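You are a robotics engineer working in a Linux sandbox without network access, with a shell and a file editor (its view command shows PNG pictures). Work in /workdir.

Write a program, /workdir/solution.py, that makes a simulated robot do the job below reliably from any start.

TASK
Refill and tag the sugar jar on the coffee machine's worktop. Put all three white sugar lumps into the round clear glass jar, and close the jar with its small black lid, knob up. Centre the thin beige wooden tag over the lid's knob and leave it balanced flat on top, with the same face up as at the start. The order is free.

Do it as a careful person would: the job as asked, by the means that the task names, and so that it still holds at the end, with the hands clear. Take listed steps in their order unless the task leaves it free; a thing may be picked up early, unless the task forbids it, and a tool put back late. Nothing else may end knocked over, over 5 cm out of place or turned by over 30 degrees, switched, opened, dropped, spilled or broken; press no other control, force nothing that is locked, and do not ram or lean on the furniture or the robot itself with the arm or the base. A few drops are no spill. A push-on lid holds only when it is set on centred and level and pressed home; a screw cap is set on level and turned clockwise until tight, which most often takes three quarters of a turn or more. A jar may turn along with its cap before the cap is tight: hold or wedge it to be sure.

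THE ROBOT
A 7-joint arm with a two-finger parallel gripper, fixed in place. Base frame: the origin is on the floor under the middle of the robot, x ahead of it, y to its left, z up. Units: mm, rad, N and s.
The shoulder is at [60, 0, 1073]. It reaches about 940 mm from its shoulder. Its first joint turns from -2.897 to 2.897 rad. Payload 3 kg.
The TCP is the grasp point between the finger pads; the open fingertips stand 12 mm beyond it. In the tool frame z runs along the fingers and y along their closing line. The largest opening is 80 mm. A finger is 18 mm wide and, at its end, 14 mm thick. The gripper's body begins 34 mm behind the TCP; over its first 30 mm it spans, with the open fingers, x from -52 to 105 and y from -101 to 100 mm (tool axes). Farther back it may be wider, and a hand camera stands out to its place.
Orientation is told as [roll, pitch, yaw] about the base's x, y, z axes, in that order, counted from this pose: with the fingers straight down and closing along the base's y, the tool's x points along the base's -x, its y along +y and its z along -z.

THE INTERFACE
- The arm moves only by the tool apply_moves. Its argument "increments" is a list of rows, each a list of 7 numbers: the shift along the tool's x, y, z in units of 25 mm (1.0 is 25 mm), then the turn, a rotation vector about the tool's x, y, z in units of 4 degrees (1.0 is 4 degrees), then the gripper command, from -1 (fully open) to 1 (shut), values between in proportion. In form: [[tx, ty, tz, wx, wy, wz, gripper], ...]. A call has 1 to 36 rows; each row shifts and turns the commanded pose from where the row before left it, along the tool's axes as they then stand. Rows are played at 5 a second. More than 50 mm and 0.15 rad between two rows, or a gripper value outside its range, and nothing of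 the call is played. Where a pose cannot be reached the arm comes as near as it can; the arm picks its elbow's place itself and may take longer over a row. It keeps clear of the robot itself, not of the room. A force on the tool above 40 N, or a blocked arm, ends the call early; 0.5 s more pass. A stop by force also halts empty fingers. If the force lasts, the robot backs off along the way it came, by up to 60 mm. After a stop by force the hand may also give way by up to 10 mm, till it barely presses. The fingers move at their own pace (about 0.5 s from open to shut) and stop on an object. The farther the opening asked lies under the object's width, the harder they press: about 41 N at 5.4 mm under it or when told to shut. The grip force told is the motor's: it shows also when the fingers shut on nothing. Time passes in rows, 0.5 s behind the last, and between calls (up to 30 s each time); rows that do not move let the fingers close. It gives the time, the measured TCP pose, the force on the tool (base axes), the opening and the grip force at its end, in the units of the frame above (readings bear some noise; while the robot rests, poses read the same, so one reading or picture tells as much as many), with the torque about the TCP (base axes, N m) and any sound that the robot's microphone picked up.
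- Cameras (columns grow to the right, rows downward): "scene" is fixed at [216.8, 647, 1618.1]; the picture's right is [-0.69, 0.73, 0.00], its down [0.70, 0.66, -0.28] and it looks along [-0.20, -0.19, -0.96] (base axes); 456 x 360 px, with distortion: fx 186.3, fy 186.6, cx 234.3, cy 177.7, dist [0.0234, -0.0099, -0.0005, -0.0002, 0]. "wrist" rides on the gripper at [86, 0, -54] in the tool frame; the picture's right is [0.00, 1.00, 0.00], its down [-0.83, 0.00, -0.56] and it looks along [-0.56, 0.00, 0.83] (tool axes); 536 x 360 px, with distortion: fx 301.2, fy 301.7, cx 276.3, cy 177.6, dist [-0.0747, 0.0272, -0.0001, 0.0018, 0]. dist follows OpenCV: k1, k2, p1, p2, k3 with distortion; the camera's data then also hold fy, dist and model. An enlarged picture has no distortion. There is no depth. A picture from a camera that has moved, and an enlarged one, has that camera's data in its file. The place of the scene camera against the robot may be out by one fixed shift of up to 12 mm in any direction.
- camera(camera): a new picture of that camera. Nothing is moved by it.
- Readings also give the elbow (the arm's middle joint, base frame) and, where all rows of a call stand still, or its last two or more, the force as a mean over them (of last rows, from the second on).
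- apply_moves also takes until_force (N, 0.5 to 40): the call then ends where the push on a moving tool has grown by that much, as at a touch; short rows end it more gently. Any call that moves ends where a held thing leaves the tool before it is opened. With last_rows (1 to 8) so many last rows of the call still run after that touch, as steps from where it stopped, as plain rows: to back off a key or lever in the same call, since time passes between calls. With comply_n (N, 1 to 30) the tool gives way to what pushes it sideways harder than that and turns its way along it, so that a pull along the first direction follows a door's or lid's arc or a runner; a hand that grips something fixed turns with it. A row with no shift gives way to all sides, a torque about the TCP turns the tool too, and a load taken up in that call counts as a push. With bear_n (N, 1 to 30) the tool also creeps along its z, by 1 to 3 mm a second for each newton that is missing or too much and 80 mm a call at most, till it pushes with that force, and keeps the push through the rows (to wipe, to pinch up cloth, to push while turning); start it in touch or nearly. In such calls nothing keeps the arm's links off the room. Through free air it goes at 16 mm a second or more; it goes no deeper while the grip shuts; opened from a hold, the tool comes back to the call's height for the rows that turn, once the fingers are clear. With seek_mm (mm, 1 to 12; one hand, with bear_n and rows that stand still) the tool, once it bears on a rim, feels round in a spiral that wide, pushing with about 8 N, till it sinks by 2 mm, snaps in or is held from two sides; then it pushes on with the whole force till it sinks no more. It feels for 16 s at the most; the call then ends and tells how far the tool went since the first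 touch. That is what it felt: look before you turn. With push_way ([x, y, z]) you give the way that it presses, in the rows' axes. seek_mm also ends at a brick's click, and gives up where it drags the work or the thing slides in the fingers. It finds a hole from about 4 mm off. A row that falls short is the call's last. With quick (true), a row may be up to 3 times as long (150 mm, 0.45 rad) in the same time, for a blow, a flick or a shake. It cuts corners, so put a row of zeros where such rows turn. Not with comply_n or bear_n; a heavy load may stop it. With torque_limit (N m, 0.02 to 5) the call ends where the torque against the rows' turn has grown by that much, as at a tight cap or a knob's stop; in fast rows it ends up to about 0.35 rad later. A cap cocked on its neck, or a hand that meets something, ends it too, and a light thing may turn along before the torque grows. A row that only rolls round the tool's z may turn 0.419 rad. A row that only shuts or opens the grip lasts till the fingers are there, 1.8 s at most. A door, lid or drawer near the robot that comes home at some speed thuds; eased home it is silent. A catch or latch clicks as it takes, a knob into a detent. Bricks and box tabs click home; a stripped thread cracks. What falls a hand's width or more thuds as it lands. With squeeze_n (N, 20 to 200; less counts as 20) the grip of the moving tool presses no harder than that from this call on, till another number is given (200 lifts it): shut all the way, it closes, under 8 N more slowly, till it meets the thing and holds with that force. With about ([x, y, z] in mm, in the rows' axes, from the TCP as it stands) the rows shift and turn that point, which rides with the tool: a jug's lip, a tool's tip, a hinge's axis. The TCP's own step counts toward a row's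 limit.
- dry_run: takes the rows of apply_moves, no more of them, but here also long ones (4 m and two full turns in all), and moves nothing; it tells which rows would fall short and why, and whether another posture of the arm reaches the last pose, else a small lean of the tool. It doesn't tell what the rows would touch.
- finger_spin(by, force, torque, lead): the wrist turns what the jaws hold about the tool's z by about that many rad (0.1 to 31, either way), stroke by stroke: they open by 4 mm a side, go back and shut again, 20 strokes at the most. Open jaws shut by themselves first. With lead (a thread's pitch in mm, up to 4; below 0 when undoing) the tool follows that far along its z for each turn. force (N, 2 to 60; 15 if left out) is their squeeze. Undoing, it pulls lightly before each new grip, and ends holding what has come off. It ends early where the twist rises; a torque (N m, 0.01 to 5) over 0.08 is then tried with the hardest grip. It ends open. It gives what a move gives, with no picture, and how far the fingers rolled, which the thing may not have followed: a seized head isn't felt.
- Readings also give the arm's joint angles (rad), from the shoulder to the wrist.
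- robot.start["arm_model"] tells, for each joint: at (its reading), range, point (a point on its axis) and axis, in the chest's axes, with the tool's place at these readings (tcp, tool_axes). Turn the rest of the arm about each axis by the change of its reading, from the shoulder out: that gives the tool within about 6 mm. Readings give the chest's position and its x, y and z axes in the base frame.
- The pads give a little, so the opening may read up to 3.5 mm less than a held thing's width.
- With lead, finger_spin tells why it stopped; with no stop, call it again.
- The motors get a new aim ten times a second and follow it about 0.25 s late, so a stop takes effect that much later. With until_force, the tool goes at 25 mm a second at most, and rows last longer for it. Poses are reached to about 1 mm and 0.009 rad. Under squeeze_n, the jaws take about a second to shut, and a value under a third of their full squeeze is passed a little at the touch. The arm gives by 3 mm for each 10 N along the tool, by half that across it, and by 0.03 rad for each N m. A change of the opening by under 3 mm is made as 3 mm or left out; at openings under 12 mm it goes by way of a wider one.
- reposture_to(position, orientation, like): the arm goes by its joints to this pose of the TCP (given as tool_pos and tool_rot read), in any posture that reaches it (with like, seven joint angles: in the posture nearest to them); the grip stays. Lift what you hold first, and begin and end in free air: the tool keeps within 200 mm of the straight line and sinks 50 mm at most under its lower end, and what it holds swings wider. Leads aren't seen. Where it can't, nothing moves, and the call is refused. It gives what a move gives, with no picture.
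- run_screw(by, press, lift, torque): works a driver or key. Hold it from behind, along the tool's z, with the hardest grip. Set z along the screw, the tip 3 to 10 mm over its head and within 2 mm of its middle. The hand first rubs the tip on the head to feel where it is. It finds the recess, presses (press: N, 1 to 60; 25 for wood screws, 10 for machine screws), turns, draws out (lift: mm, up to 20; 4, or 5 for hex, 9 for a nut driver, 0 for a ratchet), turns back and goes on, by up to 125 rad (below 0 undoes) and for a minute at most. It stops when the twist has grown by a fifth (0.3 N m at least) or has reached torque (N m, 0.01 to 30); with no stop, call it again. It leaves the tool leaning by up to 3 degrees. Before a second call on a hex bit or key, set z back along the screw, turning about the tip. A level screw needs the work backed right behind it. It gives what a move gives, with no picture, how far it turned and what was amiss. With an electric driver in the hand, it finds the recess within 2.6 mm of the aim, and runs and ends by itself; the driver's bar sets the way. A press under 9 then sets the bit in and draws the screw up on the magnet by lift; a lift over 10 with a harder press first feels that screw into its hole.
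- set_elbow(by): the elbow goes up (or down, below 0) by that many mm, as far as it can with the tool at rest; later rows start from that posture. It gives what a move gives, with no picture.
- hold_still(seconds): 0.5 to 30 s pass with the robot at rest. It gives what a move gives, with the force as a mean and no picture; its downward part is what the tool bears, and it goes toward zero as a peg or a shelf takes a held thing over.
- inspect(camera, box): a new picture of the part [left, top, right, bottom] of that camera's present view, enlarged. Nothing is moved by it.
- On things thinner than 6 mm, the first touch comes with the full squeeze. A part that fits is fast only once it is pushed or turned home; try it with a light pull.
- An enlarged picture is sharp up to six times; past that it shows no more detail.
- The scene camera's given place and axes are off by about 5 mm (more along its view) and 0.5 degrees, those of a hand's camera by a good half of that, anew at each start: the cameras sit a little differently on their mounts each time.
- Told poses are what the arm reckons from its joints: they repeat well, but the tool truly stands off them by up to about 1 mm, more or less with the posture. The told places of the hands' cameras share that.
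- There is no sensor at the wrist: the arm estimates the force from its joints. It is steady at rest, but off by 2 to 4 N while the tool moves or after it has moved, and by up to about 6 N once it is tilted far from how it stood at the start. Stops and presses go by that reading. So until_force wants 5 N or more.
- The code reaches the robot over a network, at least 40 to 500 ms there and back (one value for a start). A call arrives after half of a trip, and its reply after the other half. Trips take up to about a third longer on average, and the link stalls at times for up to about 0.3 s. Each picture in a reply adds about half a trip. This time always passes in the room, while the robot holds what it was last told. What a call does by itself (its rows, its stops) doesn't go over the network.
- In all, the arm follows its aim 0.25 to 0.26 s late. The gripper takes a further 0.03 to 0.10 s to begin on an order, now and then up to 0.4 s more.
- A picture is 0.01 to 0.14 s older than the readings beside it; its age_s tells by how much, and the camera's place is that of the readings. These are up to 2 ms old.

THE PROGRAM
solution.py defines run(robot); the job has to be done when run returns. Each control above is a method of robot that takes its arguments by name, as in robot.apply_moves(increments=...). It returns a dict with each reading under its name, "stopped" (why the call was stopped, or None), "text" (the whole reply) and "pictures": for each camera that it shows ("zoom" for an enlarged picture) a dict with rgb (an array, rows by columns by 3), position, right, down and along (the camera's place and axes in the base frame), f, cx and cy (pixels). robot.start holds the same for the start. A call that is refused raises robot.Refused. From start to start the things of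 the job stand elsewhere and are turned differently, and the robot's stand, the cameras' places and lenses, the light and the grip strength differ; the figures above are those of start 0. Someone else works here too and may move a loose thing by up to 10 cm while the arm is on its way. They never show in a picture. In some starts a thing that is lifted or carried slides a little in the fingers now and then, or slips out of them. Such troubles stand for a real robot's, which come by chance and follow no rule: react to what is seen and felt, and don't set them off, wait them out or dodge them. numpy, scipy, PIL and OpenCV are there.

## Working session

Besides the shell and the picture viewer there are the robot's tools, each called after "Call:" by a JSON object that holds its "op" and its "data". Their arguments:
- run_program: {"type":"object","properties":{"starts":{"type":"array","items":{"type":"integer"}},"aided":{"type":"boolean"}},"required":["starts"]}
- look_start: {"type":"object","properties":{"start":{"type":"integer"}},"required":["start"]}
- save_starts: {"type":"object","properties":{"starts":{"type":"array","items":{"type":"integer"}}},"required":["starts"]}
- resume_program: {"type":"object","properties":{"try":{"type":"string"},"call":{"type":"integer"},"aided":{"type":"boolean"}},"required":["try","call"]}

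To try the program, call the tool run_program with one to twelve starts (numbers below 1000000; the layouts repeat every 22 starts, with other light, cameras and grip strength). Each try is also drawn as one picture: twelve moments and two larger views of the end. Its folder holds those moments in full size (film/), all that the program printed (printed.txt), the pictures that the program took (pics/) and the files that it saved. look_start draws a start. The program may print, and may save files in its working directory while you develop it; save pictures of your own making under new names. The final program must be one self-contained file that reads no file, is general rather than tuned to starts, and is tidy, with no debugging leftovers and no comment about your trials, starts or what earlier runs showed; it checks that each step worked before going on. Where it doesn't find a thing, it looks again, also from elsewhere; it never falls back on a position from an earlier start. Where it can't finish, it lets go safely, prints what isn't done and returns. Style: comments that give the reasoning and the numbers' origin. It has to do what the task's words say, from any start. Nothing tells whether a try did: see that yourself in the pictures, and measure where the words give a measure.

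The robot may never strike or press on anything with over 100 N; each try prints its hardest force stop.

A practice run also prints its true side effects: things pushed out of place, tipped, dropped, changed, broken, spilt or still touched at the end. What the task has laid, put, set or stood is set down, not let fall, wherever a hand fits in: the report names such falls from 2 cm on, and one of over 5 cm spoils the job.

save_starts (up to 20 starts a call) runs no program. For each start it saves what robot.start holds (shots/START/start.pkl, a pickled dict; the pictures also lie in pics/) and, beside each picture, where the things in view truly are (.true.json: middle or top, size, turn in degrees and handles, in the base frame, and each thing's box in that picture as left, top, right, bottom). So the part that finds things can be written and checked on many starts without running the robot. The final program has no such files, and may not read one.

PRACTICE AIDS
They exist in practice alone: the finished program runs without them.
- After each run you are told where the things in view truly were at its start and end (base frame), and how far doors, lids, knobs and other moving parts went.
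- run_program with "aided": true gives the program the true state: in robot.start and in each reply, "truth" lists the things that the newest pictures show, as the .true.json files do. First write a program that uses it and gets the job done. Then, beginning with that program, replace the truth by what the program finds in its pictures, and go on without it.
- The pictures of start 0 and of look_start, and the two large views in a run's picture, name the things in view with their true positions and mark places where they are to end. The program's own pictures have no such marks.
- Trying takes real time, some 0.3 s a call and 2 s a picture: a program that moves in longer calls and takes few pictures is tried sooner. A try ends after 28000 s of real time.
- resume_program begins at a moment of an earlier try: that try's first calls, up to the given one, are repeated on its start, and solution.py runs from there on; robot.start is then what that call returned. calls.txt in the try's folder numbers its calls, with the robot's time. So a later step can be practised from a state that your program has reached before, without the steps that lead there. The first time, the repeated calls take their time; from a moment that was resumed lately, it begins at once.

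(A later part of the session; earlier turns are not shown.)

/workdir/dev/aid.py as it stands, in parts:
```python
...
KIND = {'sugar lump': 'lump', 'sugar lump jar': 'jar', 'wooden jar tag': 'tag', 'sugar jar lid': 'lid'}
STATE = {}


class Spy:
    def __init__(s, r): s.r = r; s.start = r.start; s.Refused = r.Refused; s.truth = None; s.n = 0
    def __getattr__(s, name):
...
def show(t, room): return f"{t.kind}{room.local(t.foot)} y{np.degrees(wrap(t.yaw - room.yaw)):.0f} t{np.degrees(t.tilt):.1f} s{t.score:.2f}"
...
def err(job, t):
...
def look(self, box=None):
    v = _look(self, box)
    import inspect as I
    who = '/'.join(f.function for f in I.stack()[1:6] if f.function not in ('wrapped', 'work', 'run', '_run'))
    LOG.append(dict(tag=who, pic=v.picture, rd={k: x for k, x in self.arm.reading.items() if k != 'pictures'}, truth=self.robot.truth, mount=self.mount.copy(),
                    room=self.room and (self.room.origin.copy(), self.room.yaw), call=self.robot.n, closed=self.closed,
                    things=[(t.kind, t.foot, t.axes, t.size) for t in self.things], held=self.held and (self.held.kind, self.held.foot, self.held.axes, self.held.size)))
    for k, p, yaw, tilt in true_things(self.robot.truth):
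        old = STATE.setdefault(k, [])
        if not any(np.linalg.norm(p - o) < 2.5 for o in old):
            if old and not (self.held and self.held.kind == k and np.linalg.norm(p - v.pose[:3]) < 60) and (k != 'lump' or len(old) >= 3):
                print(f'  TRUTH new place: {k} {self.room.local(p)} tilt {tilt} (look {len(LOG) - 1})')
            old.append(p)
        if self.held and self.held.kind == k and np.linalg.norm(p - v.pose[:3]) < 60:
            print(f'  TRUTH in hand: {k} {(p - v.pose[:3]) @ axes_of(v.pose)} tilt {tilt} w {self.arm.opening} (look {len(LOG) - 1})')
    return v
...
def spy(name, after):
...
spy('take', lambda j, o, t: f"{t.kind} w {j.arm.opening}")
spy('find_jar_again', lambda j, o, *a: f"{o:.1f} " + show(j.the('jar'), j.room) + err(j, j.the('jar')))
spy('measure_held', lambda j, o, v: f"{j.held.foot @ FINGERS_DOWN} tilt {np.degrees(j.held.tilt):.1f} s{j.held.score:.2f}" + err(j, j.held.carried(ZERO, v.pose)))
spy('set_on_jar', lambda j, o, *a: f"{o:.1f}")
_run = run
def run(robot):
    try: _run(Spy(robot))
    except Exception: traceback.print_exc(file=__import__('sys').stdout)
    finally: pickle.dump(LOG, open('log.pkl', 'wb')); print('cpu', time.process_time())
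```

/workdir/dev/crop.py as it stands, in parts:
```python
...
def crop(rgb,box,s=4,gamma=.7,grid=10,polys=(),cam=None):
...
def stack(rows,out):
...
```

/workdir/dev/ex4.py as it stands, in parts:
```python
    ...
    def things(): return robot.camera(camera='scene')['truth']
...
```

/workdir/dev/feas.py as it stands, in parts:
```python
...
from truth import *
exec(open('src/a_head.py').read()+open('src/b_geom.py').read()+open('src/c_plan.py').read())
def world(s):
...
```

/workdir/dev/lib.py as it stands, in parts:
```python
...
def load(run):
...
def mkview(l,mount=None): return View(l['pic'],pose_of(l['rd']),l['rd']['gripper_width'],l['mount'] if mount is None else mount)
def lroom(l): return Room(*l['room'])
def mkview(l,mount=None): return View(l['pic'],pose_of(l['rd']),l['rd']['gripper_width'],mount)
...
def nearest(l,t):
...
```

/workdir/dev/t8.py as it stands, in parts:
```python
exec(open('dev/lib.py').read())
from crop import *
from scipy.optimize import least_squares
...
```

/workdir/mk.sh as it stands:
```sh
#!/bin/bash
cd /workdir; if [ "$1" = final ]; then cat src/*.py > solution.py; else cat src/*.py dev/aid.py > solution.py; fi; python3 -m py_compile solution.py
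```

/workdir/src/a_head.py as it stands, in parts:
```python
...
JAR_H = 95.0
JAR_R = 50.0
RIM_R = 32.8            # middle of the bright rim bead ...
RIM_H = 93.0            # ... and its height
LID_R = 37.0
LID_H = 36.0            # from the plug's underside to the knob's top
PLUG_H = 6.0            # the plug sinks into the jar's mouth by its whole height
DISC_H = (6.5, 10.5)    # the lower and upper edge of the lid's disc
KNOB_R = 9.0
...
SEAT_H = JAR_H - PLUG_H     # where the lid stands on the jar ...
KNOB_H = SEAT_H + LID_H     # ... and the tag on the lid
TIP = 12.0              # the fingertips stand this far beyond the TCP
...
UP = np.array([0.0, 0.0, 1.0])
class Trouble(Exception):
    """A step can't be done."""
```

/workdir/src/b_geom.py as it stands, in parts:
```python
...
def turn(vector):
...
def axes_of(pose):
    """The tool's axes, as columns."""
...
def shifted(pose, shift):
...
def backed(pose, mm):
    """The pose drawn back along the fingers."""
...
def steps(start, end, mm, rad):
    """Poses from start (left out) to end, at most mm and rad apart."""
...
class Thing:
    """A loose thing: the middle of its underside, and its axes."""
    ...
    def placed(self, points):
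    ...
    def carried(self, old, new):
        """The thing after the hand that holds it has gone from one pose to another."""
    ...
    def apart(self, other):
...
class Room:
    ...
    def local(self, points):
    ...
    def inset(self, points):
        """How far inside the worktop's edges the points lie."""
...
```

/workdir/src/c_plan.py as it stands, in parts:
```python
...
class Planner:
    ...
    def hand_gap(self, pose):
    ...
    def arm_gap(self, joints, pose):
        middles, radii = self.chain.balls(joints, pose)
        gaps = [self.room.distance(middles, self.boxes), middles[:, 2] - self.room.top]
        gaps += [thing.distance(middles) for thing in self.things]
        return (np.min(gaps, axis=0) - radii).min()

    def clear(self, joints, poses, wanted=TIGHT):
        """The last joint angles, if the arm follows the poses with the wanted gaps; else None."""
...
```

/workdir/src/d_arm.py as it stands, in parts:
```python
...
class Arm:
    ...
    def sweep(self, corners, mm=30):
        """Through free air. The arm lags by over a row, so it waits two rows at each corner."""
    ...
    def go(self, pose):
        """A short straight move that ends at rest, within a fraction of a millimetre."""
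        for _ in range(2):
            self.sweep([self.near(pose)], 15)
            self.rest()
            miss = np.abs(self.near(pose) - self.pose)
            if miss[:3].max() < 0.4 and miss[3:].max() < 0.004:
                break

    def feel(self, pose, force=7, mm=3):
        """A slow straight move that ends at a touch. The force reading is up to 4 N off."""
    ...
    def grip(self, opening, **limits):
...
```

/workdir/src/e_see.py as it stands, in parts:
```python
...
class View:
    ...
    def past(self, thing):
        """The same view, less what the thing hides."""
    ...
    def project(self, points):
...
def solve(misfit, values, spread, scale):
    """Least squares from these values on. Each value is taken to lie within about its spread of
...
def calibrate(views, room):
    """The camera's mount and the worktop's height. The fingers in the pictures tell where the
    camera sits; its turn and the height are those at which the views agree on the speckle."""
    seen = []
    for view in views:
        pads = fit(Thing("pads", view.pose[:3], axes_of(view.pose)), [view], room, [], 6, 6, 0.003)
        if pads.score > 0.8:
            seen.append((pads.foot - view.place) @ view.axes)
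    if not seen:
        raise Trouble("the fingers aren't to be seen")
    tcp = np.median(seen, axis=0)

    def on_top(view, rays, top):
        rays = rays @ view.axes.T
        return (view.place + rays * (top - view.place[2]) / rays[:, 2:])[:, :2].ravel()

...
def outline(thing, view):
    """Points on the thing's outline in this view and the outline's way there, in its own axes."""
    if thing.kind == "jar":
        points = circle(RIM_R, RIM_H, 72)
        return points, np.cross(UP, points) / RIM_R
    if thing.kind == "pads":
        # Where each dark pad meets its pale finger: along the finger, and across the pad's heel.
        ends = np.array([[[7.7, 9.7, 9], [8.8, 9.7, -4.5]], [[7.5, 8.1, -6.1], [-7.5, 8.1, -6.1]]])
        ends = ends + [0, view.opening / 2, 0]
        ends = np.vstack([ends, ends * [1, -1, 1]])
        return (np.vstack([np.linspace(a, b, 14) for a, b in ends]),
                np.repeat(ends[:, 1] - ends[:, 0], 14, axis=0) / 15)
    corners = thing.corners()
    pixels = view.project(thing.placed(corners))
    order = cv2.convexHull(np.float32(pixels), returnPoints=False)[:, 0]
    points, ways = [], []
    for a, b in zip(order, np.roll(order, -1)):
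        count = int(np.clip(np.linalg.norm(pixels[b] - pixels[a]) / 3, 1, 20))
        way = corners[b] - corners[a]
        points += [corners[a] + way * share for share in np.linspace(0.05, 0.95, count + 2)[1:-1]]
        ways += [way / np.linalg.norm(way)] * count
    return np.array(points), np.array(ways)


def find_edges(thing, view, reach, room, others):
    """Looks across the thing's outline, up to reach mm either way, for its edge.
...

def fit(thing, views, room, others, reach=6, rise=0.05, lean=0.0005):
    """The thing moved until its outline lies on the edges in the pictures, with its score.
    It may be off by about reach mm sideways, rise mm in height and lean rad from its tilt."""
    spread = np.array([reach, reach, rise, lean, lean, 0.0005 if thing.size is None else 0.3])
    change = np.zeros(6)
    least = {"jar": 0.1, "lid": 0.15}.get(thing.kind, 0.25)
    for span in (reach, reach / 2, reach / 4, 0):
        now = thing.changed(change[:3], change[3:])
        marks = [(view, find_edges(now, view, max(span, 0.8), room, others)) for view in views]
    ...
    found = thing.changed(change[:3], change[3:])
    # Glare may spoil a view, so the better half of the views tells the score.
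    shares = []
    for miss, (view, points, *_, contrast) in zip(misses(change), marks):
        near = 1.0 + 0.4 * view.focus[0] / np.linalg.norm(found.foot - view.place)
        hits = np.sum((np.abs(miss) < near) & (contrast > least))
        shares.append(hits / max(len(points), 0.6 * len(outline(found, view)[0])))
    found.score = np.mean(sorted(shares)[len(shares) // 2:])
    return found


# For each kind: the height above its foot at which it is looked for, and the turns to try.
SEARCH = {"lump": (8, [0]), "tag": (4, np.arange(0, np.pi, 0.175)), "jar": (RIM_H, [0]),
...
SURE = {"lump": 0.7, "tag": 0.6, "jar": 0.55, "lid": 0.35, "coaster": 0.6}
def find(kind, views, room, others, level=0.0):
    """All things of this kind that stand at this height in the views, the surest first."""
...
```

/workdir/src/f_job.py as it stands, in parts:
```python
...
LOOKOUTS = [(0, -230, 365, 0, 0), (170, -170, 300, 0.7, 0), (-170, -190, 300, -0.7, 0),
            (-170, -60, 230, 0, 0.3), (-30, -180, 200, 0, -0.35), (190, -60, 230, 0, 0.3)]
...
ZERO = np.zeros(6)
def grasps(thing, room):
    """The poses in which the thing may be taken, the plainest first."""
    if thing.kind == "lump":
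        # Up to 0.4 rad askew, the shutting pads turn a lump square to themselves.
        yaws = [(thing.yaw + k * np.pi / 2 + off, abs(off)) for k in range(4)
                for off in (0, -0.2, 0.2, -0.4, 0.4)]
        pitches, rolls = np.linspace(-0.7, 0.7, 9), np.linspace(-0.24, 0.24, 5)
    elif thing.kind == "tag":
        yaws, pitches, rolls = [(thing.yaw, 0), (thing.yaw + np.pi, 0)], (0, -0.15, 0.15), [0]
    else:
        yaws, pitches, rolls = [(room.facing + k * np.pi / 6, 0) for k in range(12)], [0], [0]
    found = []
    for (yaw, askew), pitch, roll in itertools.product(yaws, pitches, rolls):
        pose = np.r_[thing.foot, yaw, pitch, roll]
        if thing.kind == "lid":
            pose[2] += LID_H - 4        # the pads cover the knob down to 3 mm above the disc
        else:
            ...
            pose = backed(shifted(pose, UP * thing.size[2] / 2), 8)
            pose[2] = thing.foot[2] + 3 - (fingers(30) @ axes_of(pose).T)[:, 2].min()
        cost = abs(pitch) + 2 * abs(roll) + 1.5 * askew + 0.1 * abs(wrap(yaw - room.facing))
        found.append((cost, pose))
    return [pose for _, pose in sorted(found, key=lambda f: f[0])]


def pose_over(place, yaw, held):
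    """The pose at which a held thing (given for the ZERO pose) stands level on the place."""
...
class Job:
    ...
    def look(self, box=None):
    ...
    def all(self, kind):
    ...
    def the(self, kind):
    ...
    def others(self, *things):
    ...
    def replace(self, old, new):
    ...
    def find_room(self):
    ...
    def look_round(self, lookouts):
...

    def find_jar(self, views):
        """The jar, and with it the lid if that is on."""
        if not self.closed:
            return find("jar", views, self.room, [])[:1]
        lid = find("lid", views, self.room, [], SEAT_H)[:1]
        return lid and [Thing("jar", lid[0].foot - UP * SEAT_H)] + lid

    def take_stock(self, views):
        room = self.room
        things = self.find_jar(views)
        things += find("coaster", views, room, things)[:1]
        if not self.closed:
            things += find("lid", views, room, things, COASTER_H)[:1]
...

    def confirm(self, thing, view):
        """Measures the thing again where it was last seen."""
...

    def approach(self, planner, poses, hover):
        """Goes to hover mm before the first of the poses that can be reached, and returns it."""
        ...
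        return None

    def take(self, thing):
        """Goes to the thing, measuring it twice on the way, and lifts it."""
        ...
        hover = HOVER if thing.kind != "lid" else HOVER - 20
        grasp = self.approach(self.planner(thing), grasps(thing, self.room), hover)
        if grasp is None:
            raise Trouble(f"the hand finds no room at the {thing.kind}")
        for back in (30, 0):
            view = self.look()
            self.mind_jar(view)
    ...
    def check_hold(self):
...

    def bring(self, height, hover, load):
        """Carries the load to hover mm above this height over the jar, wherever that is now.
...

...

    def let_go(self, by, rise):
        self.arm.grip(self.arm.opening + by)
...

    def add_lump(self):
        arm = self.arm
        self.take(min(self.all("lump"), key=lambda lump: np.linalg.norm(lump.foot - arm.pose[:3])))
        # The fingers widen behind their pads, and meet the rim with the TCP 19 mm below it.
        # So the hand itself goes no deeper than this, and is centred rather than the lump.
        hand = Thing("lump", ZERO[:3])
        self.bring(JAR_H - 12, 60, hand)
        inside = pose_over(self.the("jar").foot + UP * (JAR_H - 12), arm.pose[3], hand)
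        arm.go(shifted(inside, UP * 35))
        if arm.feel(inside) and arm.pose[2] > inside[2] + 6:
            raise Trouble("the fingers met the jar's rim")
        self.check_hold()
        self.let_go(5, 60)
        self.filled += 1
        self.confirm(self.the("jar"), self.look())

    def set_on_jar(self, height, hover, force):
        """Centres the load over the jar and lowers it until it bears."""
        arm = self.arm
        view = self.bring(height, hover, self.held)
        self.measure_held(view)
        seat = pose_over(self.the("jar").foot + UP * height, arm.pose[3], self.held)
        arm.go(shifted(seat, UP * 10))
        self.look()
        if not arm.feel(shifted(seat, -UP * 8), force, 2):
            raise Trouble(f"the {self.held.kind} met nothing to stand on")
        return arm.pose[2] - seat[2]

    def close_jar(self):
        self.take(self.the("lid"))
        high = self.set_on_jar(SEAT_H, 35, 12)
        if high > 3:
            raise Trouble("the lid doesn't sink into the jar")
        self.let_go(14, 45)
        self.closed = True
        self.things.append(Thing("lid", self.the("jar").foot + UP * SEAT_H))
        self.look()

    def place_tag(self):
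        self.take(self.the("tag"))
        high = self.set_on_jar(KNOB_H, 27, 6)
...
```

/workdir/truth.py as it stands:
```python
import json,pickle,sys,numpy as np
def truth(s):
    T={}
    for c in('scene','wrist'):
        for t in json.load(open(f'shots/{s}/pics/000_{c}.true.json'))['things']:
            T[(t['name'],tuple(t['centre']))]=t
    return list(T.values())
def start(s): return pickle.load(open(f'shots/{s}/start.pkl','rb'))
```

View /workdir/pics/s.png

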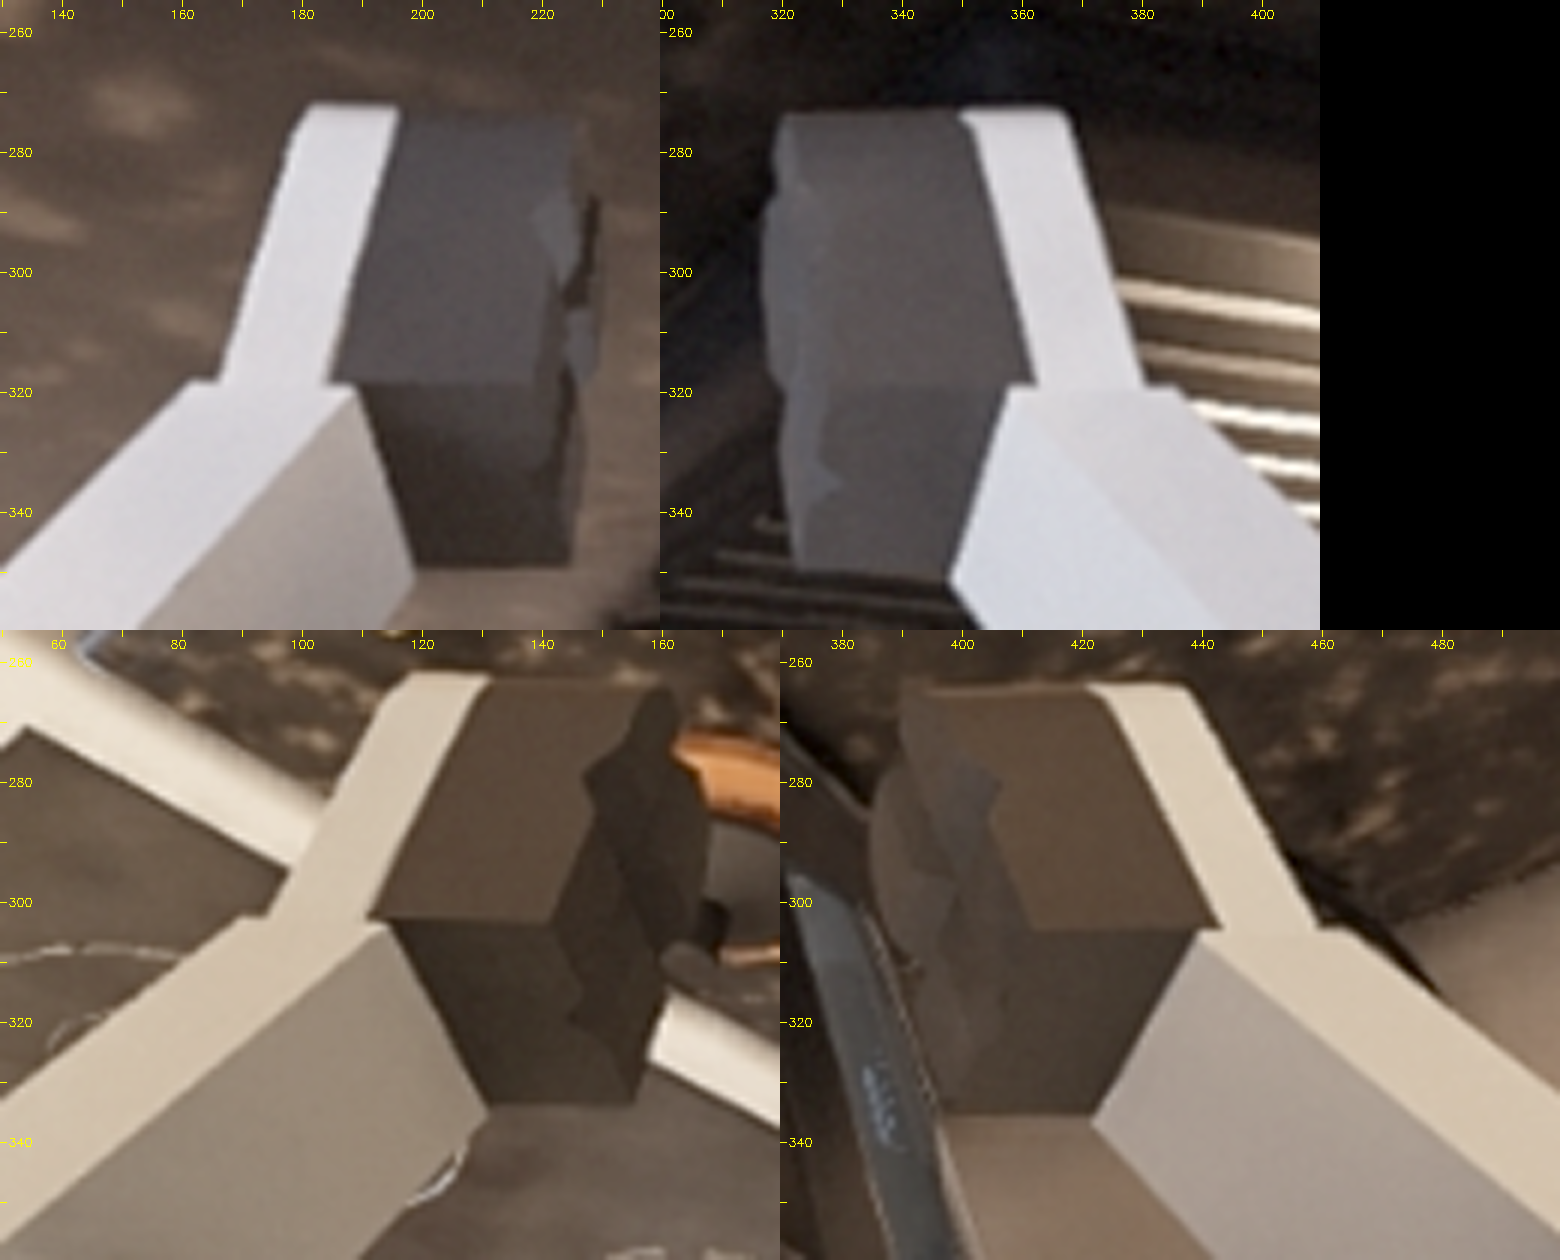

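```bash
cd /workdir; sed -i 's/from crop import \*/from crop import crop,stack/' dev/t8.py; python3 dev/t8.py
```

```text
008_start0 jar 7 [ 0.05  0.15 33.59 92.98 10.  ] 0.34
008_start0 lid 5 [-0.51  0.46 36.44  5.97  9.43] 0.2
008_start3 jar 3 [ 0.13 -0.22 33.47 93.14 10.  ] 0.33
008_start3 lid 3 [-0.52 -0.63 36.3   5.25  9.65] 0.34
008_start10 jar 7 [-0.05 -0.49 33.45 93.61 10.  ] 0.29
008_start10 lid 1 [-1.47  0.14 36.44  7.19  9.93] 0.13
008_start12 jar 8 [ 0.9  -0.64 33.5  93.45 10.  ] 0.4
008_start12 lid 3 [-0.04  0.21 36.38  5.7   9.57] 0.21<string>:696: RuntimeWarning: invalid value encountered in divide
```

```bash
cd /workdir; python3 - <<'E'
s=open('src/a_head.py').read()
s=s.replace("RIM_R = 32.8","RIM_R = 33.5").replace("RIM_H = 93.0","RIM_H = 93.2").replace("LID_R = 37.0","LID_R = 36.4").replace("(6.5, 10.5)  ","(5.8, 9.6)   ")
open('src/a_head.py','w').write(s)
s=open('src/e_see.py').read()
s=s.replace("ways += [way / np.linalg.norm(way)] * count","ways += [way / max(np.linalg.norm(way), 1e-9)] * count")
a=s.index('def fit(thing'); b=s.index('# For each kind: the height above')
s=s[:a]+'''# How far a thing may be off its guess: shifts along, and turns about, three axes.
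STANDING = np.array([6, 6, 0.02, 0.0002, 0.0002, 0.3])      # flat on what bears it
PERCHED = np.array([6, 6, 3, 0.05, 0.05, 0.3])              # on the jar, perhaps askew
# In the tool's axes: a held thing may slide between the pads, and swing about their line.
HELD = np.array([6, 0.3, 3, 0.01, 0.1, 0.01])


def fit(thing, views, room, others, spread=STANDING, axes=np.eye(3), reach=6):
    """The thing moved until its outline lies on the edges in the pictures, with its score."""
    least = {"jar": 0.1, "lid": 0.15}.get(thing.kind, 0.25)     # contrast that counts as an edge

    def changed(change):
        return thing.changed(axes @ change[:3], axes @ change[3:])

    def misses(change):
        now = changed(change)
        return [((view.project(now.placed(points)) - pixels) * normals).sum(1)
                for view, points, pixels, normals, _ in marks]

    def misfit(change):
        return np.concatenate([miss * (mark[4] > least)
                               for miss, mark in zip(misses(change), marks)])

    change = np.zeros(6)
    for span in (reach, reach / 2, reach / 4, 0.8):
        marks = [(view, find_edges(changed(change), view, span, room, others)) for view in views]
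        marks = [(view, *found) for view, found in marks if found]
        if not marks:
            return None
        change = solve(misfit, change, spread, 0.3 + span / 2)
    found = changed(change)
    # A box needs most of its outline in view; of a round thing, an arc tells enough.
    needed = 0.3 if thing.size is None else 0.6
    shares = []
    for miss, (view, points, *_, contrast) in zip(misses(change), marks):
        near = 1.0 + 0.4 * view.focus[0] / np.linalg.norm(found.foot - view.place)
        hits = np.sum((np.abs(miss) < near) & (contrast > least))
        shares.append(hits / max(len(points), needed * len(outline(found, view)[0])))
    # Glare may spoil a view, so the better half of the views tells the score.
    found.score = np.mean(sorted(shares)[len(shares) // 2:])
    return found


'''+s[b:]
s=s.replace('''        pads = fit(Thing("pads", view.pose[:3], axes_of(view.pose)), [view], room, [], 6, 6, 0.003)
''','''        pads = fit(Thing("pads", view.pose[:3], axes_of(view.pose)), [view], room, [],
                   np.array([5, 5, 5, 0.003, 0.0002, 0.0002]), axes_of(view.pose))
''')
open('src/e_see.py','w').write(s)
s=open('src/c_plan.py').read()
s=s.replace("        return (np.min(gaps, axis=0) - radii).min()\n","        # The links' places are known less well than the hand's.\n        return (np.min(gaps, axis=0) - radii).min() - 2\n")
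open('src/c_plan.py','w').write(s)

s=open('src/f_job.py').read()
s=s.replace('''    """The poses in which the thing may be taken, the plainest first."""''','''    """The poses in which the thing may be taken, each with how awkward it is."""''')
s=s.replace("np.linspace(-0.7, 0.7, 9), np.linspace(-0.24, 0.24, 5)","np.linspace(-0.7, 0.7, 9), (0, -0.1, 0.1)")
s=s.replace("        pitches, rolls = np.lin","        # With more roll than this the higher pad would pass over the lump.\n        pitches, rolls = np.lin")
s=s.replace("abs(pitch) + 2 * abs(roll)","abs(pitch) + 4 * abs(roll)")
s=s.replace("    return [pose for _, pose in sorted(found, key=lambda f: f[0])]\n","    return found\n")
a=s.index('    def find_jar(self'); b=s.index('    def take_stock')
s=s[:a]+'''    def find_jar(self, views):
        """The open jar; or the closed one and its lid; or nothing."""
        found = find("jar", views, self.room, [])[:1]
        if not found and self.closed:
            for lid in find("lid", views, self.room, [], SEAT_H)[:1]:
                found = [Thing("jar", lid.foot - UP * SEAT_H), lid]
        return found

'''+s[b:]
s=s.replace('''        things = self.find_jar(views)
''','''        things = self.find_jar(views)
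        self.closed = self.closed and len(things) != 1
''')
a=s.index('    def approach(self'); b=s.index('    def take(self')
s=s[:a]+'''    def approach(self, choices, hover, *aims):
        """Of the (awkwardness, pose) choices, takes the best one that the arm can reach from
        hover(pose) without touching more than the aims. Goes to that hover, returns the pose."""
        arm, planner = self.arm, self.planner(*aims)
        # Each mm of gap that is missing to twice the least counts like 2 degrees of lean.
        ranked = [(cost + 0.035 * max(2 * planner.TIGHT - planner.hand_gap(pose), 0), pose)
                  for cost, pose in choices]
        for _, pose in sorted(ranked, key=lambda choice: choice[0]):
            line = np.vstack([hover(pose), steps(hover(pose), pose, 15, 1)])
            if all(planner.hand_gap(p) >= planner.TIGHT for p in line[::-1]):
                route = self.planner().route(arm.joints, arm.pose, hover(pose))
                if route and planner.clear(route[1], line) is not None:
                    arm.sweep(route[0])
                    return pose
        raise Trouble(f"the hand finds no room at the {aims[0].kind}")

'''+s[b:]
s=s.replace('''        grasp = self.approach(self.planner(thing), grasps(thing, self.room), hover)
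        if grasp is None:
            raise Trouble(f"the hand finds no room at the {thing.kind}")
''','''        grasp = self.approach(grasps(thing, self.room), lambda pose: backed(pose, hover), thing)
''')
s=s.replace("        for back in (30, 0):\n","        for _ in range(2):\n")
a=s.index('    def bring(self'); b=s.index('    def let_go')
s=s[:a]+'''    def jar_things(self):
        return [self.the("jar")] + (self.all("lid") if self.closed else [])

    def bring(self, height, hover, load):
        """Carries the load to hover mm above this height over the jar, wherever that is now.
        Returns the view from there."""
        room = self.room
        for _ in range(4):
            jar = self.the("jar")
            choices = []
            for yaw in np.arange(-8, 8) * np.pi / 8:
                # Edges show best with the dark worktop, not the floor, behind jar and load.
                behind = room.inset(jar.foot + turn(UP * (room.facing + yaw))[:, 0] * 150)
                choices.append((0.1 * abs(yaw) - min(behind, 60) / 600,
                                pose_over(jar.foot + UP * height, room.facing + yaw, load)))
            self.approach(choices, lambda pose: shifted(pose, UP * hover), *self.jar_things())
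            self.check_hold()
            view = self.look()
            if self.measure_jar(view.past(self.held.carried(ZERO, view.pose))):
                return view
            self.seek_jar()
        raise Trouble("the jar doesn't stay in its place")

    def measure_jar(self, view):
        """Measures the jar by its rim, or by its lid. Returns whether it stood where expected."""
        old = self.jar_things()
        found = fit(old[-1], [view], self.room, [])
        if found is None or found.score < SURE[found.kind]:
            return False
        self.things = self.others(*old) + [found]
        if self.closed:
            self.things.append(Thing("jar", found.foot - UP * SEAT_H))
        return True

    def seek_jar(self):
        """Looks for the jar from higher up, with the load kept over the worktop."""
        u, v, _ = self.room.local(self.the("jar").foot)
        for lookout in ((u, min(v + 30, -40), 260, 0, 0.1), (u, -150, 260, 0, 0),
                        (u / 2, -120, 300, -u / 400, 0)):
            found = self.find_jar([view.past(self.held.carried(ZERO, view.pose))
                                   for view in self.look_round([lookout])])
            if found:
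                self.things = self.others(*self.jar_things()) + found
                return
        raise Trouble("the jar isn't to be seen")

    def measure_held(self, view):
        """Where the load lies in the fingers now: it may have slid, or swung about the pads."""
        guess = self.held.carried(ZERO, view.pose)
        found = fit(guess, [view], self.room, [], HELD, axes_of(view.pose), 8)
        if found is None or found.score < SURE[guess.kind] * 0.8:
            raise Trouble(f"the {guess.kind} isn't to be seen in the fingers")
        self.held = found.carried(view.pose, ZERO)
        self.held.score = found.score

'''+s[b:]
a=s.index('    def add_lump'); 
s=s[:a]+'''    def add_lump(self):
        arm = self.arm
        if not self.held:
            self.take(min(self.all("lump"), key=lambda lump: lump.apart(self.the("jar"))))
        # The fingers widen behind their pads, and meet the rim with the TCP 19 mm below it.
        # So the hand goes no deeper than 12 mm, and it is centred rather than the lump.
        hand = Thing("lump", ZERO[:3])
        self.bring(JAR_H - 12, 60, hand)
        inside = pose_over(self.the("jar").foot + UP * (JAR_H - 12), arm.pose[3], hand)
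        arm.go(shifted(inside, UP * 40))
        if arm.feel(inside) and arm.pose[2] > inside[2] + 6:
            raise Trouble("the fingers met the jar's rim")
        self.check_hold()
        self.let_go(5, 60)
        self.filled += 1
        self.confirm(self.the("jar"), self.look())

    def set_on_jar(self, height, hover, force):
        """Centres the load over the jar and lowers it until it bears.
        Returns by how much it then stands too high."""
        arm = self.arm
        view = self.bring(height, hover, self.held)
        for _ in range(2):
            self.measure_held(view)
            seat = pose_over(self.the("jar").foot + UP * height, arm.pose[3], self.held)
            arm.go(shifted(seat, UP * 12))
            view = self.look()
        if not arm.feel(shifted(seat, -UP * 8), force, 2):
            raise Trouble(f"the {self.held.kind} met nothing to stand on")
        return arm.pose[2] - seat[2]

    def close_jar(self):
        if not self.held:
            self.take(self.the("lid"))
        if self.set_on_jar(SEAT_H, 40, 12) > 3:
            raise Trouble("the lid doesn't sink into the jar")
        self.let_go(14, 40)
        self.closed = True
        self.things.append(Thing("lid", self.the("jar").foot + UP * SEAT_H))
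        self.look()

    def place_tag(self):
        if not self.held:
            self.take(self.the("tag"))
        if self.set_on_jar(KNOB_H, 27, 6) > 4:
            raise Trouble("the tag doesn't lie on the knob")
        tag = self.held.carried(ZERO, self.arm.pose)
        self.let_go(14, 27)
        self.tagged = True
        self.things.append(tag)
        self.look()

    def withdraw(self):
        """Back along the fingers, the way the hand came, till the fingertips are above the jar."""
        arm = self.arm
        rise = self.room.top + JAR_H + TIP + 45 - arm.pose[2]
        if rise > 0:
            arm.feel(backed(arm.pose, rise), 20, 5)

    def recover(self):
        arm = self.arm
        if self.held:
            try:
                self.check_hold()
            except Trouble:
                self.held = None
        if not self.held and arm.asked == 0:
            arm.grip(arm.opening + 10)
        self.withdraw()
        if not self.held:
            self.take_stock(self.look_round(LOOKOUTS[:3]))

    def work(self):
        self.find_room()
        peeked = False
        for _ in range(12):
            try:
                if not self.closed and (self.held.kind == "lump" if self.held else self.all("lump")):
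                    self.add_lump()
                elif not peeked:
                    peeked = True
                    u, v, _ = self.room.local(self.the("jar").foot)
                    self.look_round([(u, v + 80, 150, 0, 0.45), (u, v + 100, 130, 0, 0.55)])
                elif not self.closed:
                    self.close_jar()
                elif not self.tagged:
                    self.place_tag()
                else:
                    break
            except Trouble as trouble:
                print(f"Setback: {trouble}.")
                self.recover()
        self.look_round(LOOKOUTS[:1])


def run(robot):
    job = Job(robot)
    try:
        job.work()
    except Trouble as trouble:
        print(f"Not done: {trouble}.")
'''
open('src/f_job.py','w').write(s)

s=open('dev/aid.py').read()
s=s.replace("STATE = {}\n","STATE = {}\nDBG = open('dbg.txt', 'w')\n_print = print\ndef print(*a, **k): _print(*a, file=DBG, flush=True)\n")
s=s.replace("mount=self.mount.copy()","mount=self.mount")
s=s.replace("""spy('find_jar_again', lambda j, o, *a: f"{o:.1f} " + show(j.the('jar'), j.room) + err(j, j.the('jar')))""","""spy('measure_jar', lambda j, o, *a: f"{o} " + show(j.jar_things()[-1], j.room) + err(j, j.jar_things()[-1]))
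spy('seek_jar', lambda j, o, *a: show(j.jar_things()[-1], j.room) + err(j, j.jar_things()[-1]))""")
s=s.replace("traceback.print_exc(file=__import__('sys').stdout)","print(traceback.format_exc()); _print('EXCEPTION')")
s=s.replace("print('cpu', time.process_time())","print('cpu', time.process_time()); print('END', show_truth(robot))")
s=s.replace("_run = run\n","def show_truth(robot): return ''\n_run = run\n")
open('dev/aid.py','w').write(s)
E
./mk.sh
```

```text
(no output)
```

Call:
{"op": "run_program", "data": {"starts": [1,3,10], "aided": true}}

```text
start 1: the program ran to its end; ended at 483 s after 248 calls; force stops 6, the hardest at 53 N; side effects: sugar jar lid is still touched; picture: runs/009_start1/film.png
truly, at the start (base frame, mm): sugar lump middle [173.0, 700.0, 921.0], turned -77.0 degrees; sugar lump jar middle [204.0, 599.0, 962.0], turned -176.0 degrees; sugar lump middle [298.0, 659.0, 921.0], turned 64.0 degrees; sugar lump middle [321.0, 451.0, 921.0], turned -120.0 degrees; sugar jar lid middle [573.0, 346.0, 941.0], turned -45.0 degrees; wooden jar tag middle [408.0, 405.0, 917.0], turned 86.0 degrees; brew button middle [383.0, 552.0, 1114.0], slid to -0.0 (shut 0.0, open 3.0); brewer pod lid middle [440.0, 581.0, 1190.0], turned to -0.0 degrees (shut 0.0, open 85.0); brewer cup size dial middle [515.0, 546.0, 1119.0], turned to 0.0 degrees (shut 0.0, open 90.0); pod coffee brewer middle [502.0, 643.0, 1043.0], turned -45.0 degrees
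truly, at the end (base frame, mm): sugar lump middle [197.0, 601.0, 927.0], turned 71.0 degrees; sugar lump jar middle [207.0, 607.0, 962.0], turned -180.0 degrees; sugar lump middle [224.0, 618.0, 927.0], turned 3.0 degrees; sugar lump middle [220.0, 595.0, 927.0], turned 109.0 degrees; sugar jar lid middle [227.0, 370.0, 1268.0], turned -81.0 degrees; wooden jar tag middle [408.0, 405.0, 917.0], turned 86.0 degrees; brew button middle [383.0, 552.0, 1114.0], slid to -0.0 (shut 0.0, open 3.0); brewer pod lid middle [440.0, 581.0, 1190.0], turned to -0.0 degrees (shut 0.0, open 85.0); pod coffee brewer middle [502.0, 643.0, 1043.0], turned -45.0 degrees
truly, parts that move: brew button slides from 0 (shut) to 3 (open) mm: -0 at the start, -0 to -0 on the way, -0 at the end; brewer pod lid turns from 0 (shut) to 85 (open) degrees: -0 at the start, -0 to -0 on the way, -0 at the end; brewer cup size dial turns from 0 (shut) to 90 (open) degrees: 0 at the start, 0 to 0 on the way, 0 at the end

start 3: the program ran to its end; ended at 317 s after 191 calls; force stops 0; side effects: none; picture: runs/009_start3/film.png
truly, at the start (base frame, mm): sugar lump middle [404.0, 672.0, 921.0], turned -46.0 degrees; sugar lump jar middle [347.0, 507.0, 962.0], turned 57.0 degrees; sugar lump middle [479.0, 334.0, 921.0], turned 117.0 degrees; sugar lump middle [460.0, 289.0, 921.0], turned 74.0 degrees; sugar jar lid middle [679.0, 311.0, 941.0], turned -45.0 degrees; wooden jar tag middle [547.0, 244.0, 917.0], turned -180.0 degrees; brew button middle [489.0, 517.0, 1114.0], slid to -0.0 (shut 0.0, open 3.0); brewer pod lid middle [546.0, 546.0, 1190.0], turned to -0.0 degrees (shut 0.0, open 85.0); pod coffee brewer middle [608.0, 608.0, 1043.0], turned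 -45.0 degrees
truly, at the end (base frame, mm): sugar lump middle [370.0, 509.0, 927.0], turned 25.0 degrees; sugar lump jar middle [346.0, 508.0, 962.0], turned 57.0 degrees; sugar lump middle [343.0, 526.0, 927.0], turned 25.0 degrees; sugar lump middle [339.0, 502.0, 929.0], turned -16.0 degrees; sugar jar lid middle [348.0, 511.0, 1022.0], turned -44.0 degrees; wooden jar tag middle [347.0, 511.0, 1042.0], turned -135.0 degrees; brew button middle [489.0, 517.0, 1114.0], slid to -0.0 (shut 0.0, open 3.0); brewer pod lid middle [546.0, 546.0, 1190.0], turned to -0.0 degrees (shut 0.0, open 85.0); brewer cup size dial middle [621.0, 511.0, 1119.0], turned to 0.0 degrees (shut 0.0, open 90.0); pod coffee brewer middle [608.0, 608.0, 1043.0], turned -45.0 degrees
truly, parts that move: brew button slides from 0 (shut) to 3 (open) mm: -0 at the start, -0 to -0 on the way, -0 at the end; brewer pod lid turns from 0 (shut) to 85 (open) degrees: -0 at the start, -0 to -0 on the way, -0 at the end; brewer cup size dial turns from 0 (shut) to 90 (open) degrees: 0 at the start, 0 to 0 on the way, 0 at the end; coffee corner cupboard right door turns from 0 (shut) to 100 (open) degrees: 0 at the start, 0 to 0 on the way, 0 at the end

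start 10: the program ran to its end; ended at 402 s after 215 calls; force stops 0; side effects: wooden jar tag is still touched; picture: runs/009_start10/film.png
truly, at the start (base frame, mm): sugar lump middle [373.0, 758.0, 921.0], turned 82.0 degrees; sugar lump jar middle [303.0, 622.0, 962.0], turned 174.0 degrees; sugar lump middle [405.0, 552.0, 921.0], turned -29.0 degrees; sugar lump middle [437.0, 450.0, 921.0], turned 68.0 degrees; sugar jar lid middle [679.0, 382.0, 941.0], turned -45.0 degrees; wooden jar tag middle [540.0, 316.0, 917.0], turned 125.0 degrees
truly, at the end (base frame, mm): sugar lump middle [309.0, 616.0, 927.0], turned 7.0 degrees; sugar lump jar middle [305.0, 622.0, 962.0], turned 176.0 degrees; sugar lump middle [291.0, 639.0, 929.0], turned 48.0 degrees; sugar lump middle [286.0, 612.0, 929.0], turned 166.0 degrees; sugar jar lid middle [305.0, 623.0, 1022.0], turned -58.0 degrees; wooden jar tag middle [329.0, 401.0, 1268.0], turned 45.0 degrees; brew button middle [489.0, 588.0, 1114.0], slid to -0.0 (shut 0.0, open 3.0); brewer pod lid middle [546.0, 616.0, 1190.0], turned to -0.0 degrees (shut 0.0, open 85.0); brewer cup size dial middle [621.0, 581.0, 1119.0], turned to 0.0 degrees (shut 0.0, open 90.0); pod coffee brewer middle [608.0, 679.0, 1043.0], turned -45.0 degrees
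truly, parts that move: brew button slides from 0 (shut) to 3 (open) mm: -0 at the start, -0 to -0 on the way, -0 at the end; brewer pod lid turns from 0 (shut) to 85 (open) degrees: -0 at the start, -0 to -0 on the way, -0 at the end; brewer cup size dial turns from 0 (shut) to 90 (open) degrees: 0 at the start, 0 to 0 on the way, 0 at the end; coffee corner cupboard left door turns from 0 (shut) to 100 (open) degrees: 0 at the start, 0 to 0 on the way, 0 at the end; range back left knob turns from 0 (shut) to 270 (open) degrees: 0 at the start, 0 to 0 on the way, 0 at the end; coffee corner cupboard right door turns from 0 (shut) to 100 (open) degrees: 0 at the start, 0 to 0 on the way, 0 at the end
```

```bash
cd /workdir; for s in 1 3 10; do echo "== $s"; grep -n "find_room\|Setback\|Not done\|stop:" runs/009_start$s/dbg.txt | cut -c1-150| head -14; awk '/take: lid/{f=1} f' runs/009_start$s/dbg.txt | grep -v "stop:\|Setback" | cut -c1-150 | head -24; done
```

```text
== 1
3:[18|5|37s] find_room: [388.1 530.9 915.9] -44.95 mount [ 0.  40.3 93.3] [0.07, 0.23, 0.02]
32:Setback: there is no way to look over the worktop.
45:  [155] stop: stopped in row 7: the force on the tool changed by as much as was aske [205.7, 603.0, 1037.2] w 17.3 []
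47:Setback: the lid doesn't sink into the jar.
55:  [172] stop: stopped in row 9: the force on the tool changed by as much as was aske [204.7, 601.6, 1037.0] w 17.3 []
57:Setback: the lid doesn't sink into the jar.
69:  [189] stop: stopped in row 3: the force on the tool passed its limit at 44 N (the  [209.8, 606.7, 1038.6] w 17.3 []
70:Setback: the arm stopped in row 3: the force on the tool passed its limit at 44 N (the readings are from after the stop); the commanded pose is now
77:  [202] stop: stopped in row 3: the force on the tool passed its limit at 42 N (the  [209.2, 608.2, 1038.7] w 17.3 []
78:Setback: the arm stopped in row 3: the force on the tool passed its limit at 42 N (the readings are from after the stop); the commanded pose is now
89:  [215] stop: stopped in row 2: the force on the tool passed its limit at 46 N (the  [210.3, 610.0, 1038.5] w 17.3 []
90:Setback: the arm stopped in row 2: the force on the tool passed its limit at 46 N (the readings are from after the stop); the commanded pose is now
99:  [228] stop: stopped in row 2: the force on the tool passed its limit at 53 N (the  [210.4, 613.2, 1038.8] w 17.3 []
100:Setback: the arm stopped in row 2: the force on the tool passed its limit at 53 N (the readings are from after the stop); the commanded pose is no
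[139|22|309s] take: lid w 17.3
[140|22|315s] approach: [-179.4  -82.2  121.2] [0.  0.1 0.3]
  TRUTH in hand: lid [-1.2 -1.  34. ] tilt 0 w 17.3 (look 23)
[142|23|316s] measure_jar: True jar[-179.   -82.9    0. ] y-1 t0.0 s0.92 err[-1.2 -0.3  0.9] truetilt 0
[142|23|316s] measure_held: [-3.9  0.1 29.7] tilt 13.0 s0.58 err[1.1 2.7 4.3] truetilt 0
  TRUTH in hand: lid [-7.3 -1.1 43.4] tilt 13 w 17.3 (look 24)
[148|24|325s] measure_held: [ 0.9  0.1 24.8] tilt 7.8 s0.60 err[-3.7 -1.8 19.9] truetilt 13
  TRUTH in hand: lid [-4.5 -0.6 38.8] tilt 7 w 17.3 (look 25)
[155|25|337s] set_on_jar: 7.8
[157|25|341s] approach: [-178.9  -78.6  113.5] [0.  7.8 0.1]
  TRUTH in hand: lid [-5.1 -0.7 33.7] tilt 1 w 17.3 (look 26)
[159|26|343s] measure_jar: True jar[-179.2  -82.8    0. ] y-0 t0.0 s0.59 err[-1.3 -0.   0.9] truetilt 0
[159|26|343s] measure_held: [ 3.2  0.3 21.7] tilt 5.3 s0.49 err[-5.4 -4.  13. ] truetilt 1
  TRUTH in hand: lid [-4.8 -0.8 35. ] tilt 2 w 17.3 (look 27)
[165|27|352s] measure_held: [-3.1  0.1 28.1] tilt 11.8 s0.71 err[-1.5 -0.   7.1] truetilt 2
  TRUTH in hand: lid [-6.6 -0.3 37.2] tilt 5 w 17.3 (look 28)
[172|28|364s] set_on_jar: 4.0
[174|28|368s] approach: [-179.4  -80.1  117.1] [ 0.  11.7  0.5]
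  TRUTH in hand: lid [-7.3 -0.5 33.2] tilt 1 w 17.3 (look 29)
[176|29|370s] measure_jar: True jar[-179.   -81.6    0. ] y1 t0.0 s0.96 err[-1.2 -0.4  0.9] truetilt 0
[176|29|370s] measure_held: [ 3.7  0.4 20.6] tilt 4.5 s0.47 err[-6.4 -5.1 14.6] truetilt 1
  TRUTH in hand: lid [-5.1 -1.  40.2] tilt 9 w 17.3 (look 30)
[182|30|379s] measure_held: [ 8.   1.1 16. ] tilt 1.0 s0.39 err[-9.7 -6.4 25. ] truetilt 9
  TRUTH new place: lump [-179.8  -91.8    5.1] tilt 0 (look 31)
== 3
3:[18|5|29s] find_room: [493.  496.1 914.8] -45.18 mount [-1.9 41.4 93.2] [-0.21, -0.08, -0.03]
33:Setback: there is no way to look over the worktop.
46:  [143] stop: stopped in row 10: the force on the tool changed by as much as was ask [348.7, 511.7, 1035.5] w 17.1 []
52:  [163] stop: stopped in row 13: the force on the tool changed by as much as was ask [546.5, 243.0, 926.7] w 62.2 []
61:  [183] stop: stopped in row 10: the force on the tool changed by as much as was ask [347.0, 510.1, 1052.5] w 47.0 []
[131|22|231s] take: lid w 17.1
[132|22|237s] approach: [-113.5  -96.5  121.3] [ 0.  -0.1 -0.2]
  TRUTH in hand: lid [-0.4  0.3 31.5] tilt 1 w 17.1 (look 23)
[134|23|238s] measure_jar: True jar[-111.8  -96.9    0. ] y-1 t0.0 s1.00 err[-0.6 -0.9 -0.2] truetilt 0
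[134|23|238s] measure_held: [ 3.8 -0.4 28.8] tilt 3.8 s0.48 err[-2.5 -3.4  2.8] truetilt 1
  TRUTH in hand: lid [ 0.8  0.4 33.8] tilt 4 w 17.1 (look 24)
[138|24|242s] measure_held: [-1.9 -0.4 32.9] tilt 13.5 s0.64 err[2.4 1.3 1.1] truetilt 4
  TRUTH in hand: lid [-6.2 -0.6 38.7] tilt 13 w 17.1 (look 25)
[143|25|249s] set_on_jar: -0.7
  TRUTH new place: lid [-112.8  -92.3   89.2] tilt 0 (look 26)
[150|26|262s] approach: [ 215.6 -139.2   15. ] [-44.7   0.    0. ]
[152|27|263s] confirm: tag[ 216.9 -140.3   -0. ] y45 t0.0 s1.00 err[-0.7 -0.6 -0.2] truetilt 0
[158|28|270s] confirm: tag[ 217.3 -140.3   -0. ] y45 t0.0 s0.99 err[-0.4 -0.9 -0.2] truetilt 0
[167|28|286s] take: tag w 47.0
[168|28|290s] approach: [-111.8  -96.8  137.9] [ 0.  -0.  -0.1]
  TRUTH in hand: tag [-0.4  0.3 12.7] tilt 0 w 47.0 (look 29)
[170|29|291s] measure_jar: True lid[-112.8  -93.1   89. ] y46 t0.0 s1.00 err[-0.6 -0.5 -0.2] truetilt 0
[170|29|291s] measure_held: [-0.3 -0.1 13.4] tilt 0.2 s1.00 err[ 0.2 -0.4 -0.7] truetilt 0
  TRUTH in hand: tag [-0.1  0.7 13.2] tilt 0 w 47.0 (look 30)
[176|30|298s] measure_held: [-0.3 -0.1 13.4] tilt 0.2 s0.99 err[ 0.7 -0.4 -0.2] truetilt 0
  TRUTH in hand: tag [ 0.   1.  13.1] tilt 0 w 47.0 (look 31)
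[183|31|306s] set_on_jar: -0.7
  TRUTH new place: tag [-113.5  -93.   125.2] tilt 0 (look 32)
cpu 29.149323026
== 10
3:[18|5|32s] find_room: [494.1 566.1 915.1] -45.18 mount [-0.1 41.3 96.4] [0.12, 0.05, -0.27]
32:Setback: there is no way to look over the worktop.
46:  [152] stop: stopped in row 9: the force on the tool changed by as much as was aske [307.7, 626.5, 1036.1] w 16.9 []
48:Setback: the lid doesn't sink into the jar.
56:  [169] stop: stopped in row 10: the force on the tool changed by as much as was ask [306.0, 624.4, 1035.9] w 16.9 []
62:Setback: the tag is no longer where it was.
67:  [207] stop: stopped in row 13: the force on the tool changed by as much as was ask [594.4, 254.2, 927.3] w 61.9 []
69:Setback: the jar isn't to be seen.
70:Setback: the jar isn't to be seen.
71:Setback: the jar isn't to be seen.
72:Setback: the jar isn't to be seen.
73:Setback: the jar isn't to be seen.
[136|22|266s] take: lid w 17.2
[137|22|272s] approach: [-174.2  -94.6  120.8] [0.  0.1 0.2]
  TRUTH in hand: lid [-0.2  0.4 32.8] tilt 0 w 17.2 (look 23)
[139|23|273s] measure_jar: True jar[-173.6  -95.4    0. ] y-2 t0.0 s1.00 err[-0.9 -0.   0.1] truetilt 0
[139|23|273s] measure_held: [ 7.8 -0.7 22.3] tilt 3.0 s0.45 err[-4.8 -6.5 10.6] truetilt 0
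  TRUTH new place: lump [-194.9  -92.7    5.9] tilt 90 (look 24)
  TRUTH in hand: lid [ 0.5 -0.  36.3] tilt 6 w 16.9 (look 24)
[145|24|280s] measure_held: [-1.3 -0.4 28. ] tilt 13.5 s0.63 err[1.2 0.6 8.4] truetilt 6
  TRUTH in hand: lid [-6.7 -0.3 37. ] tilt 8 w 16.9 (look 25)
[152|25|291s] set_on_jar: 4.5
[154|25|294s] approach: [-174.1  -90.1  116.6] [ 0.  13.5 -0. ]
  TRUTH in hand: lid [-6.2 -0.8 31.4] tilt 1 w 16.9 (look 26)
[156|26|296s] measure_jar: True jar[-173.7  -94.7    0. ] y-2 t0.0 s1.00 err[-0.5  0.5  0.1] truetilt 0
[156|26|296s] measure_held: [-4.3 -0.2 28.7] tilt 12.9 s0.50 err[-1.3 -0.4  3.1] truetilt 1
  TRUTH in hand: lid [-6.1 -0.1 31.9] tilt 0 w 16.9 (look 27)
[162|27|303s] measure_held: [-5.3 -0.2 29.9] tilt 13.9 s0.69 err[-0.1 -0.3  2.2] truetilt 0
  TRUTH in hand: lid [-6.4 -0.9 31.9] tilt 1 w 16.9 (look 28)
[169|28|313s] set_on_jar: 1.5
  TRUTH new place: lid [-173.7  -94.    88.9] tilt 0 (look 29)
[176|29|327s] approach: [ 208.7 -143.6   15. ] [80.3  0.   0. ]
[178|30|328s] confirm: tag[ 208.5 -143.8   -0. ] y170 t0.0 s1.00 err[-0.9  0.8  0.1] truetilt 0
  TRUTH new place: tag [ 293.9 -149.8   -0.1] tilt 0 (look 31)
[192|34|355s] take_stock: coaster[260.3   1.8   0. ] y1 t0.0 s0.90; tag[ 293.6 -149.1   -0. ] y170 t0.0 s0.93
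[194|34|367s] approach: [ 293.6 -149.1   15. ] [80.2  0.   0. ]
```

```bash
cd /workdir; cat > dev/t9.py <<'E'
exec(open('dev/lib.py').read())
from crop import crop,stack
rows=[]
for run,idx in (('009_start1',(23,26)),('009_start3',(23,24)),('009_start10',(23,28))):
    L=load(run); r=[]
    for i in idx:
        l=L[i]; v=mkview(l,l['mount']); room=lroom(l); h=Thing(*l['held']).carried(ZERO,v.pose)
        if i==23: print(h.foot-nearest(l,h).foot)
        e=find_edges(h,v,3,room,[]); q=v.project(h.placed(e[0]))
        r.append(crop(v.picture['rgb'],(150,90,400,350),2.2,.5,0,[np.array([p,p+.1]) for p in q]))
    rows.append(r)
stack([[r[0] for r in rows],[r[1] for r in rows]],'pics/s.png')
E
python3 dev/t9.py
```

```text
[-1.34  0.06  1.77]
[-0.33 -0.7  -0.81]
[-0.1  -0.7   0.96]
```

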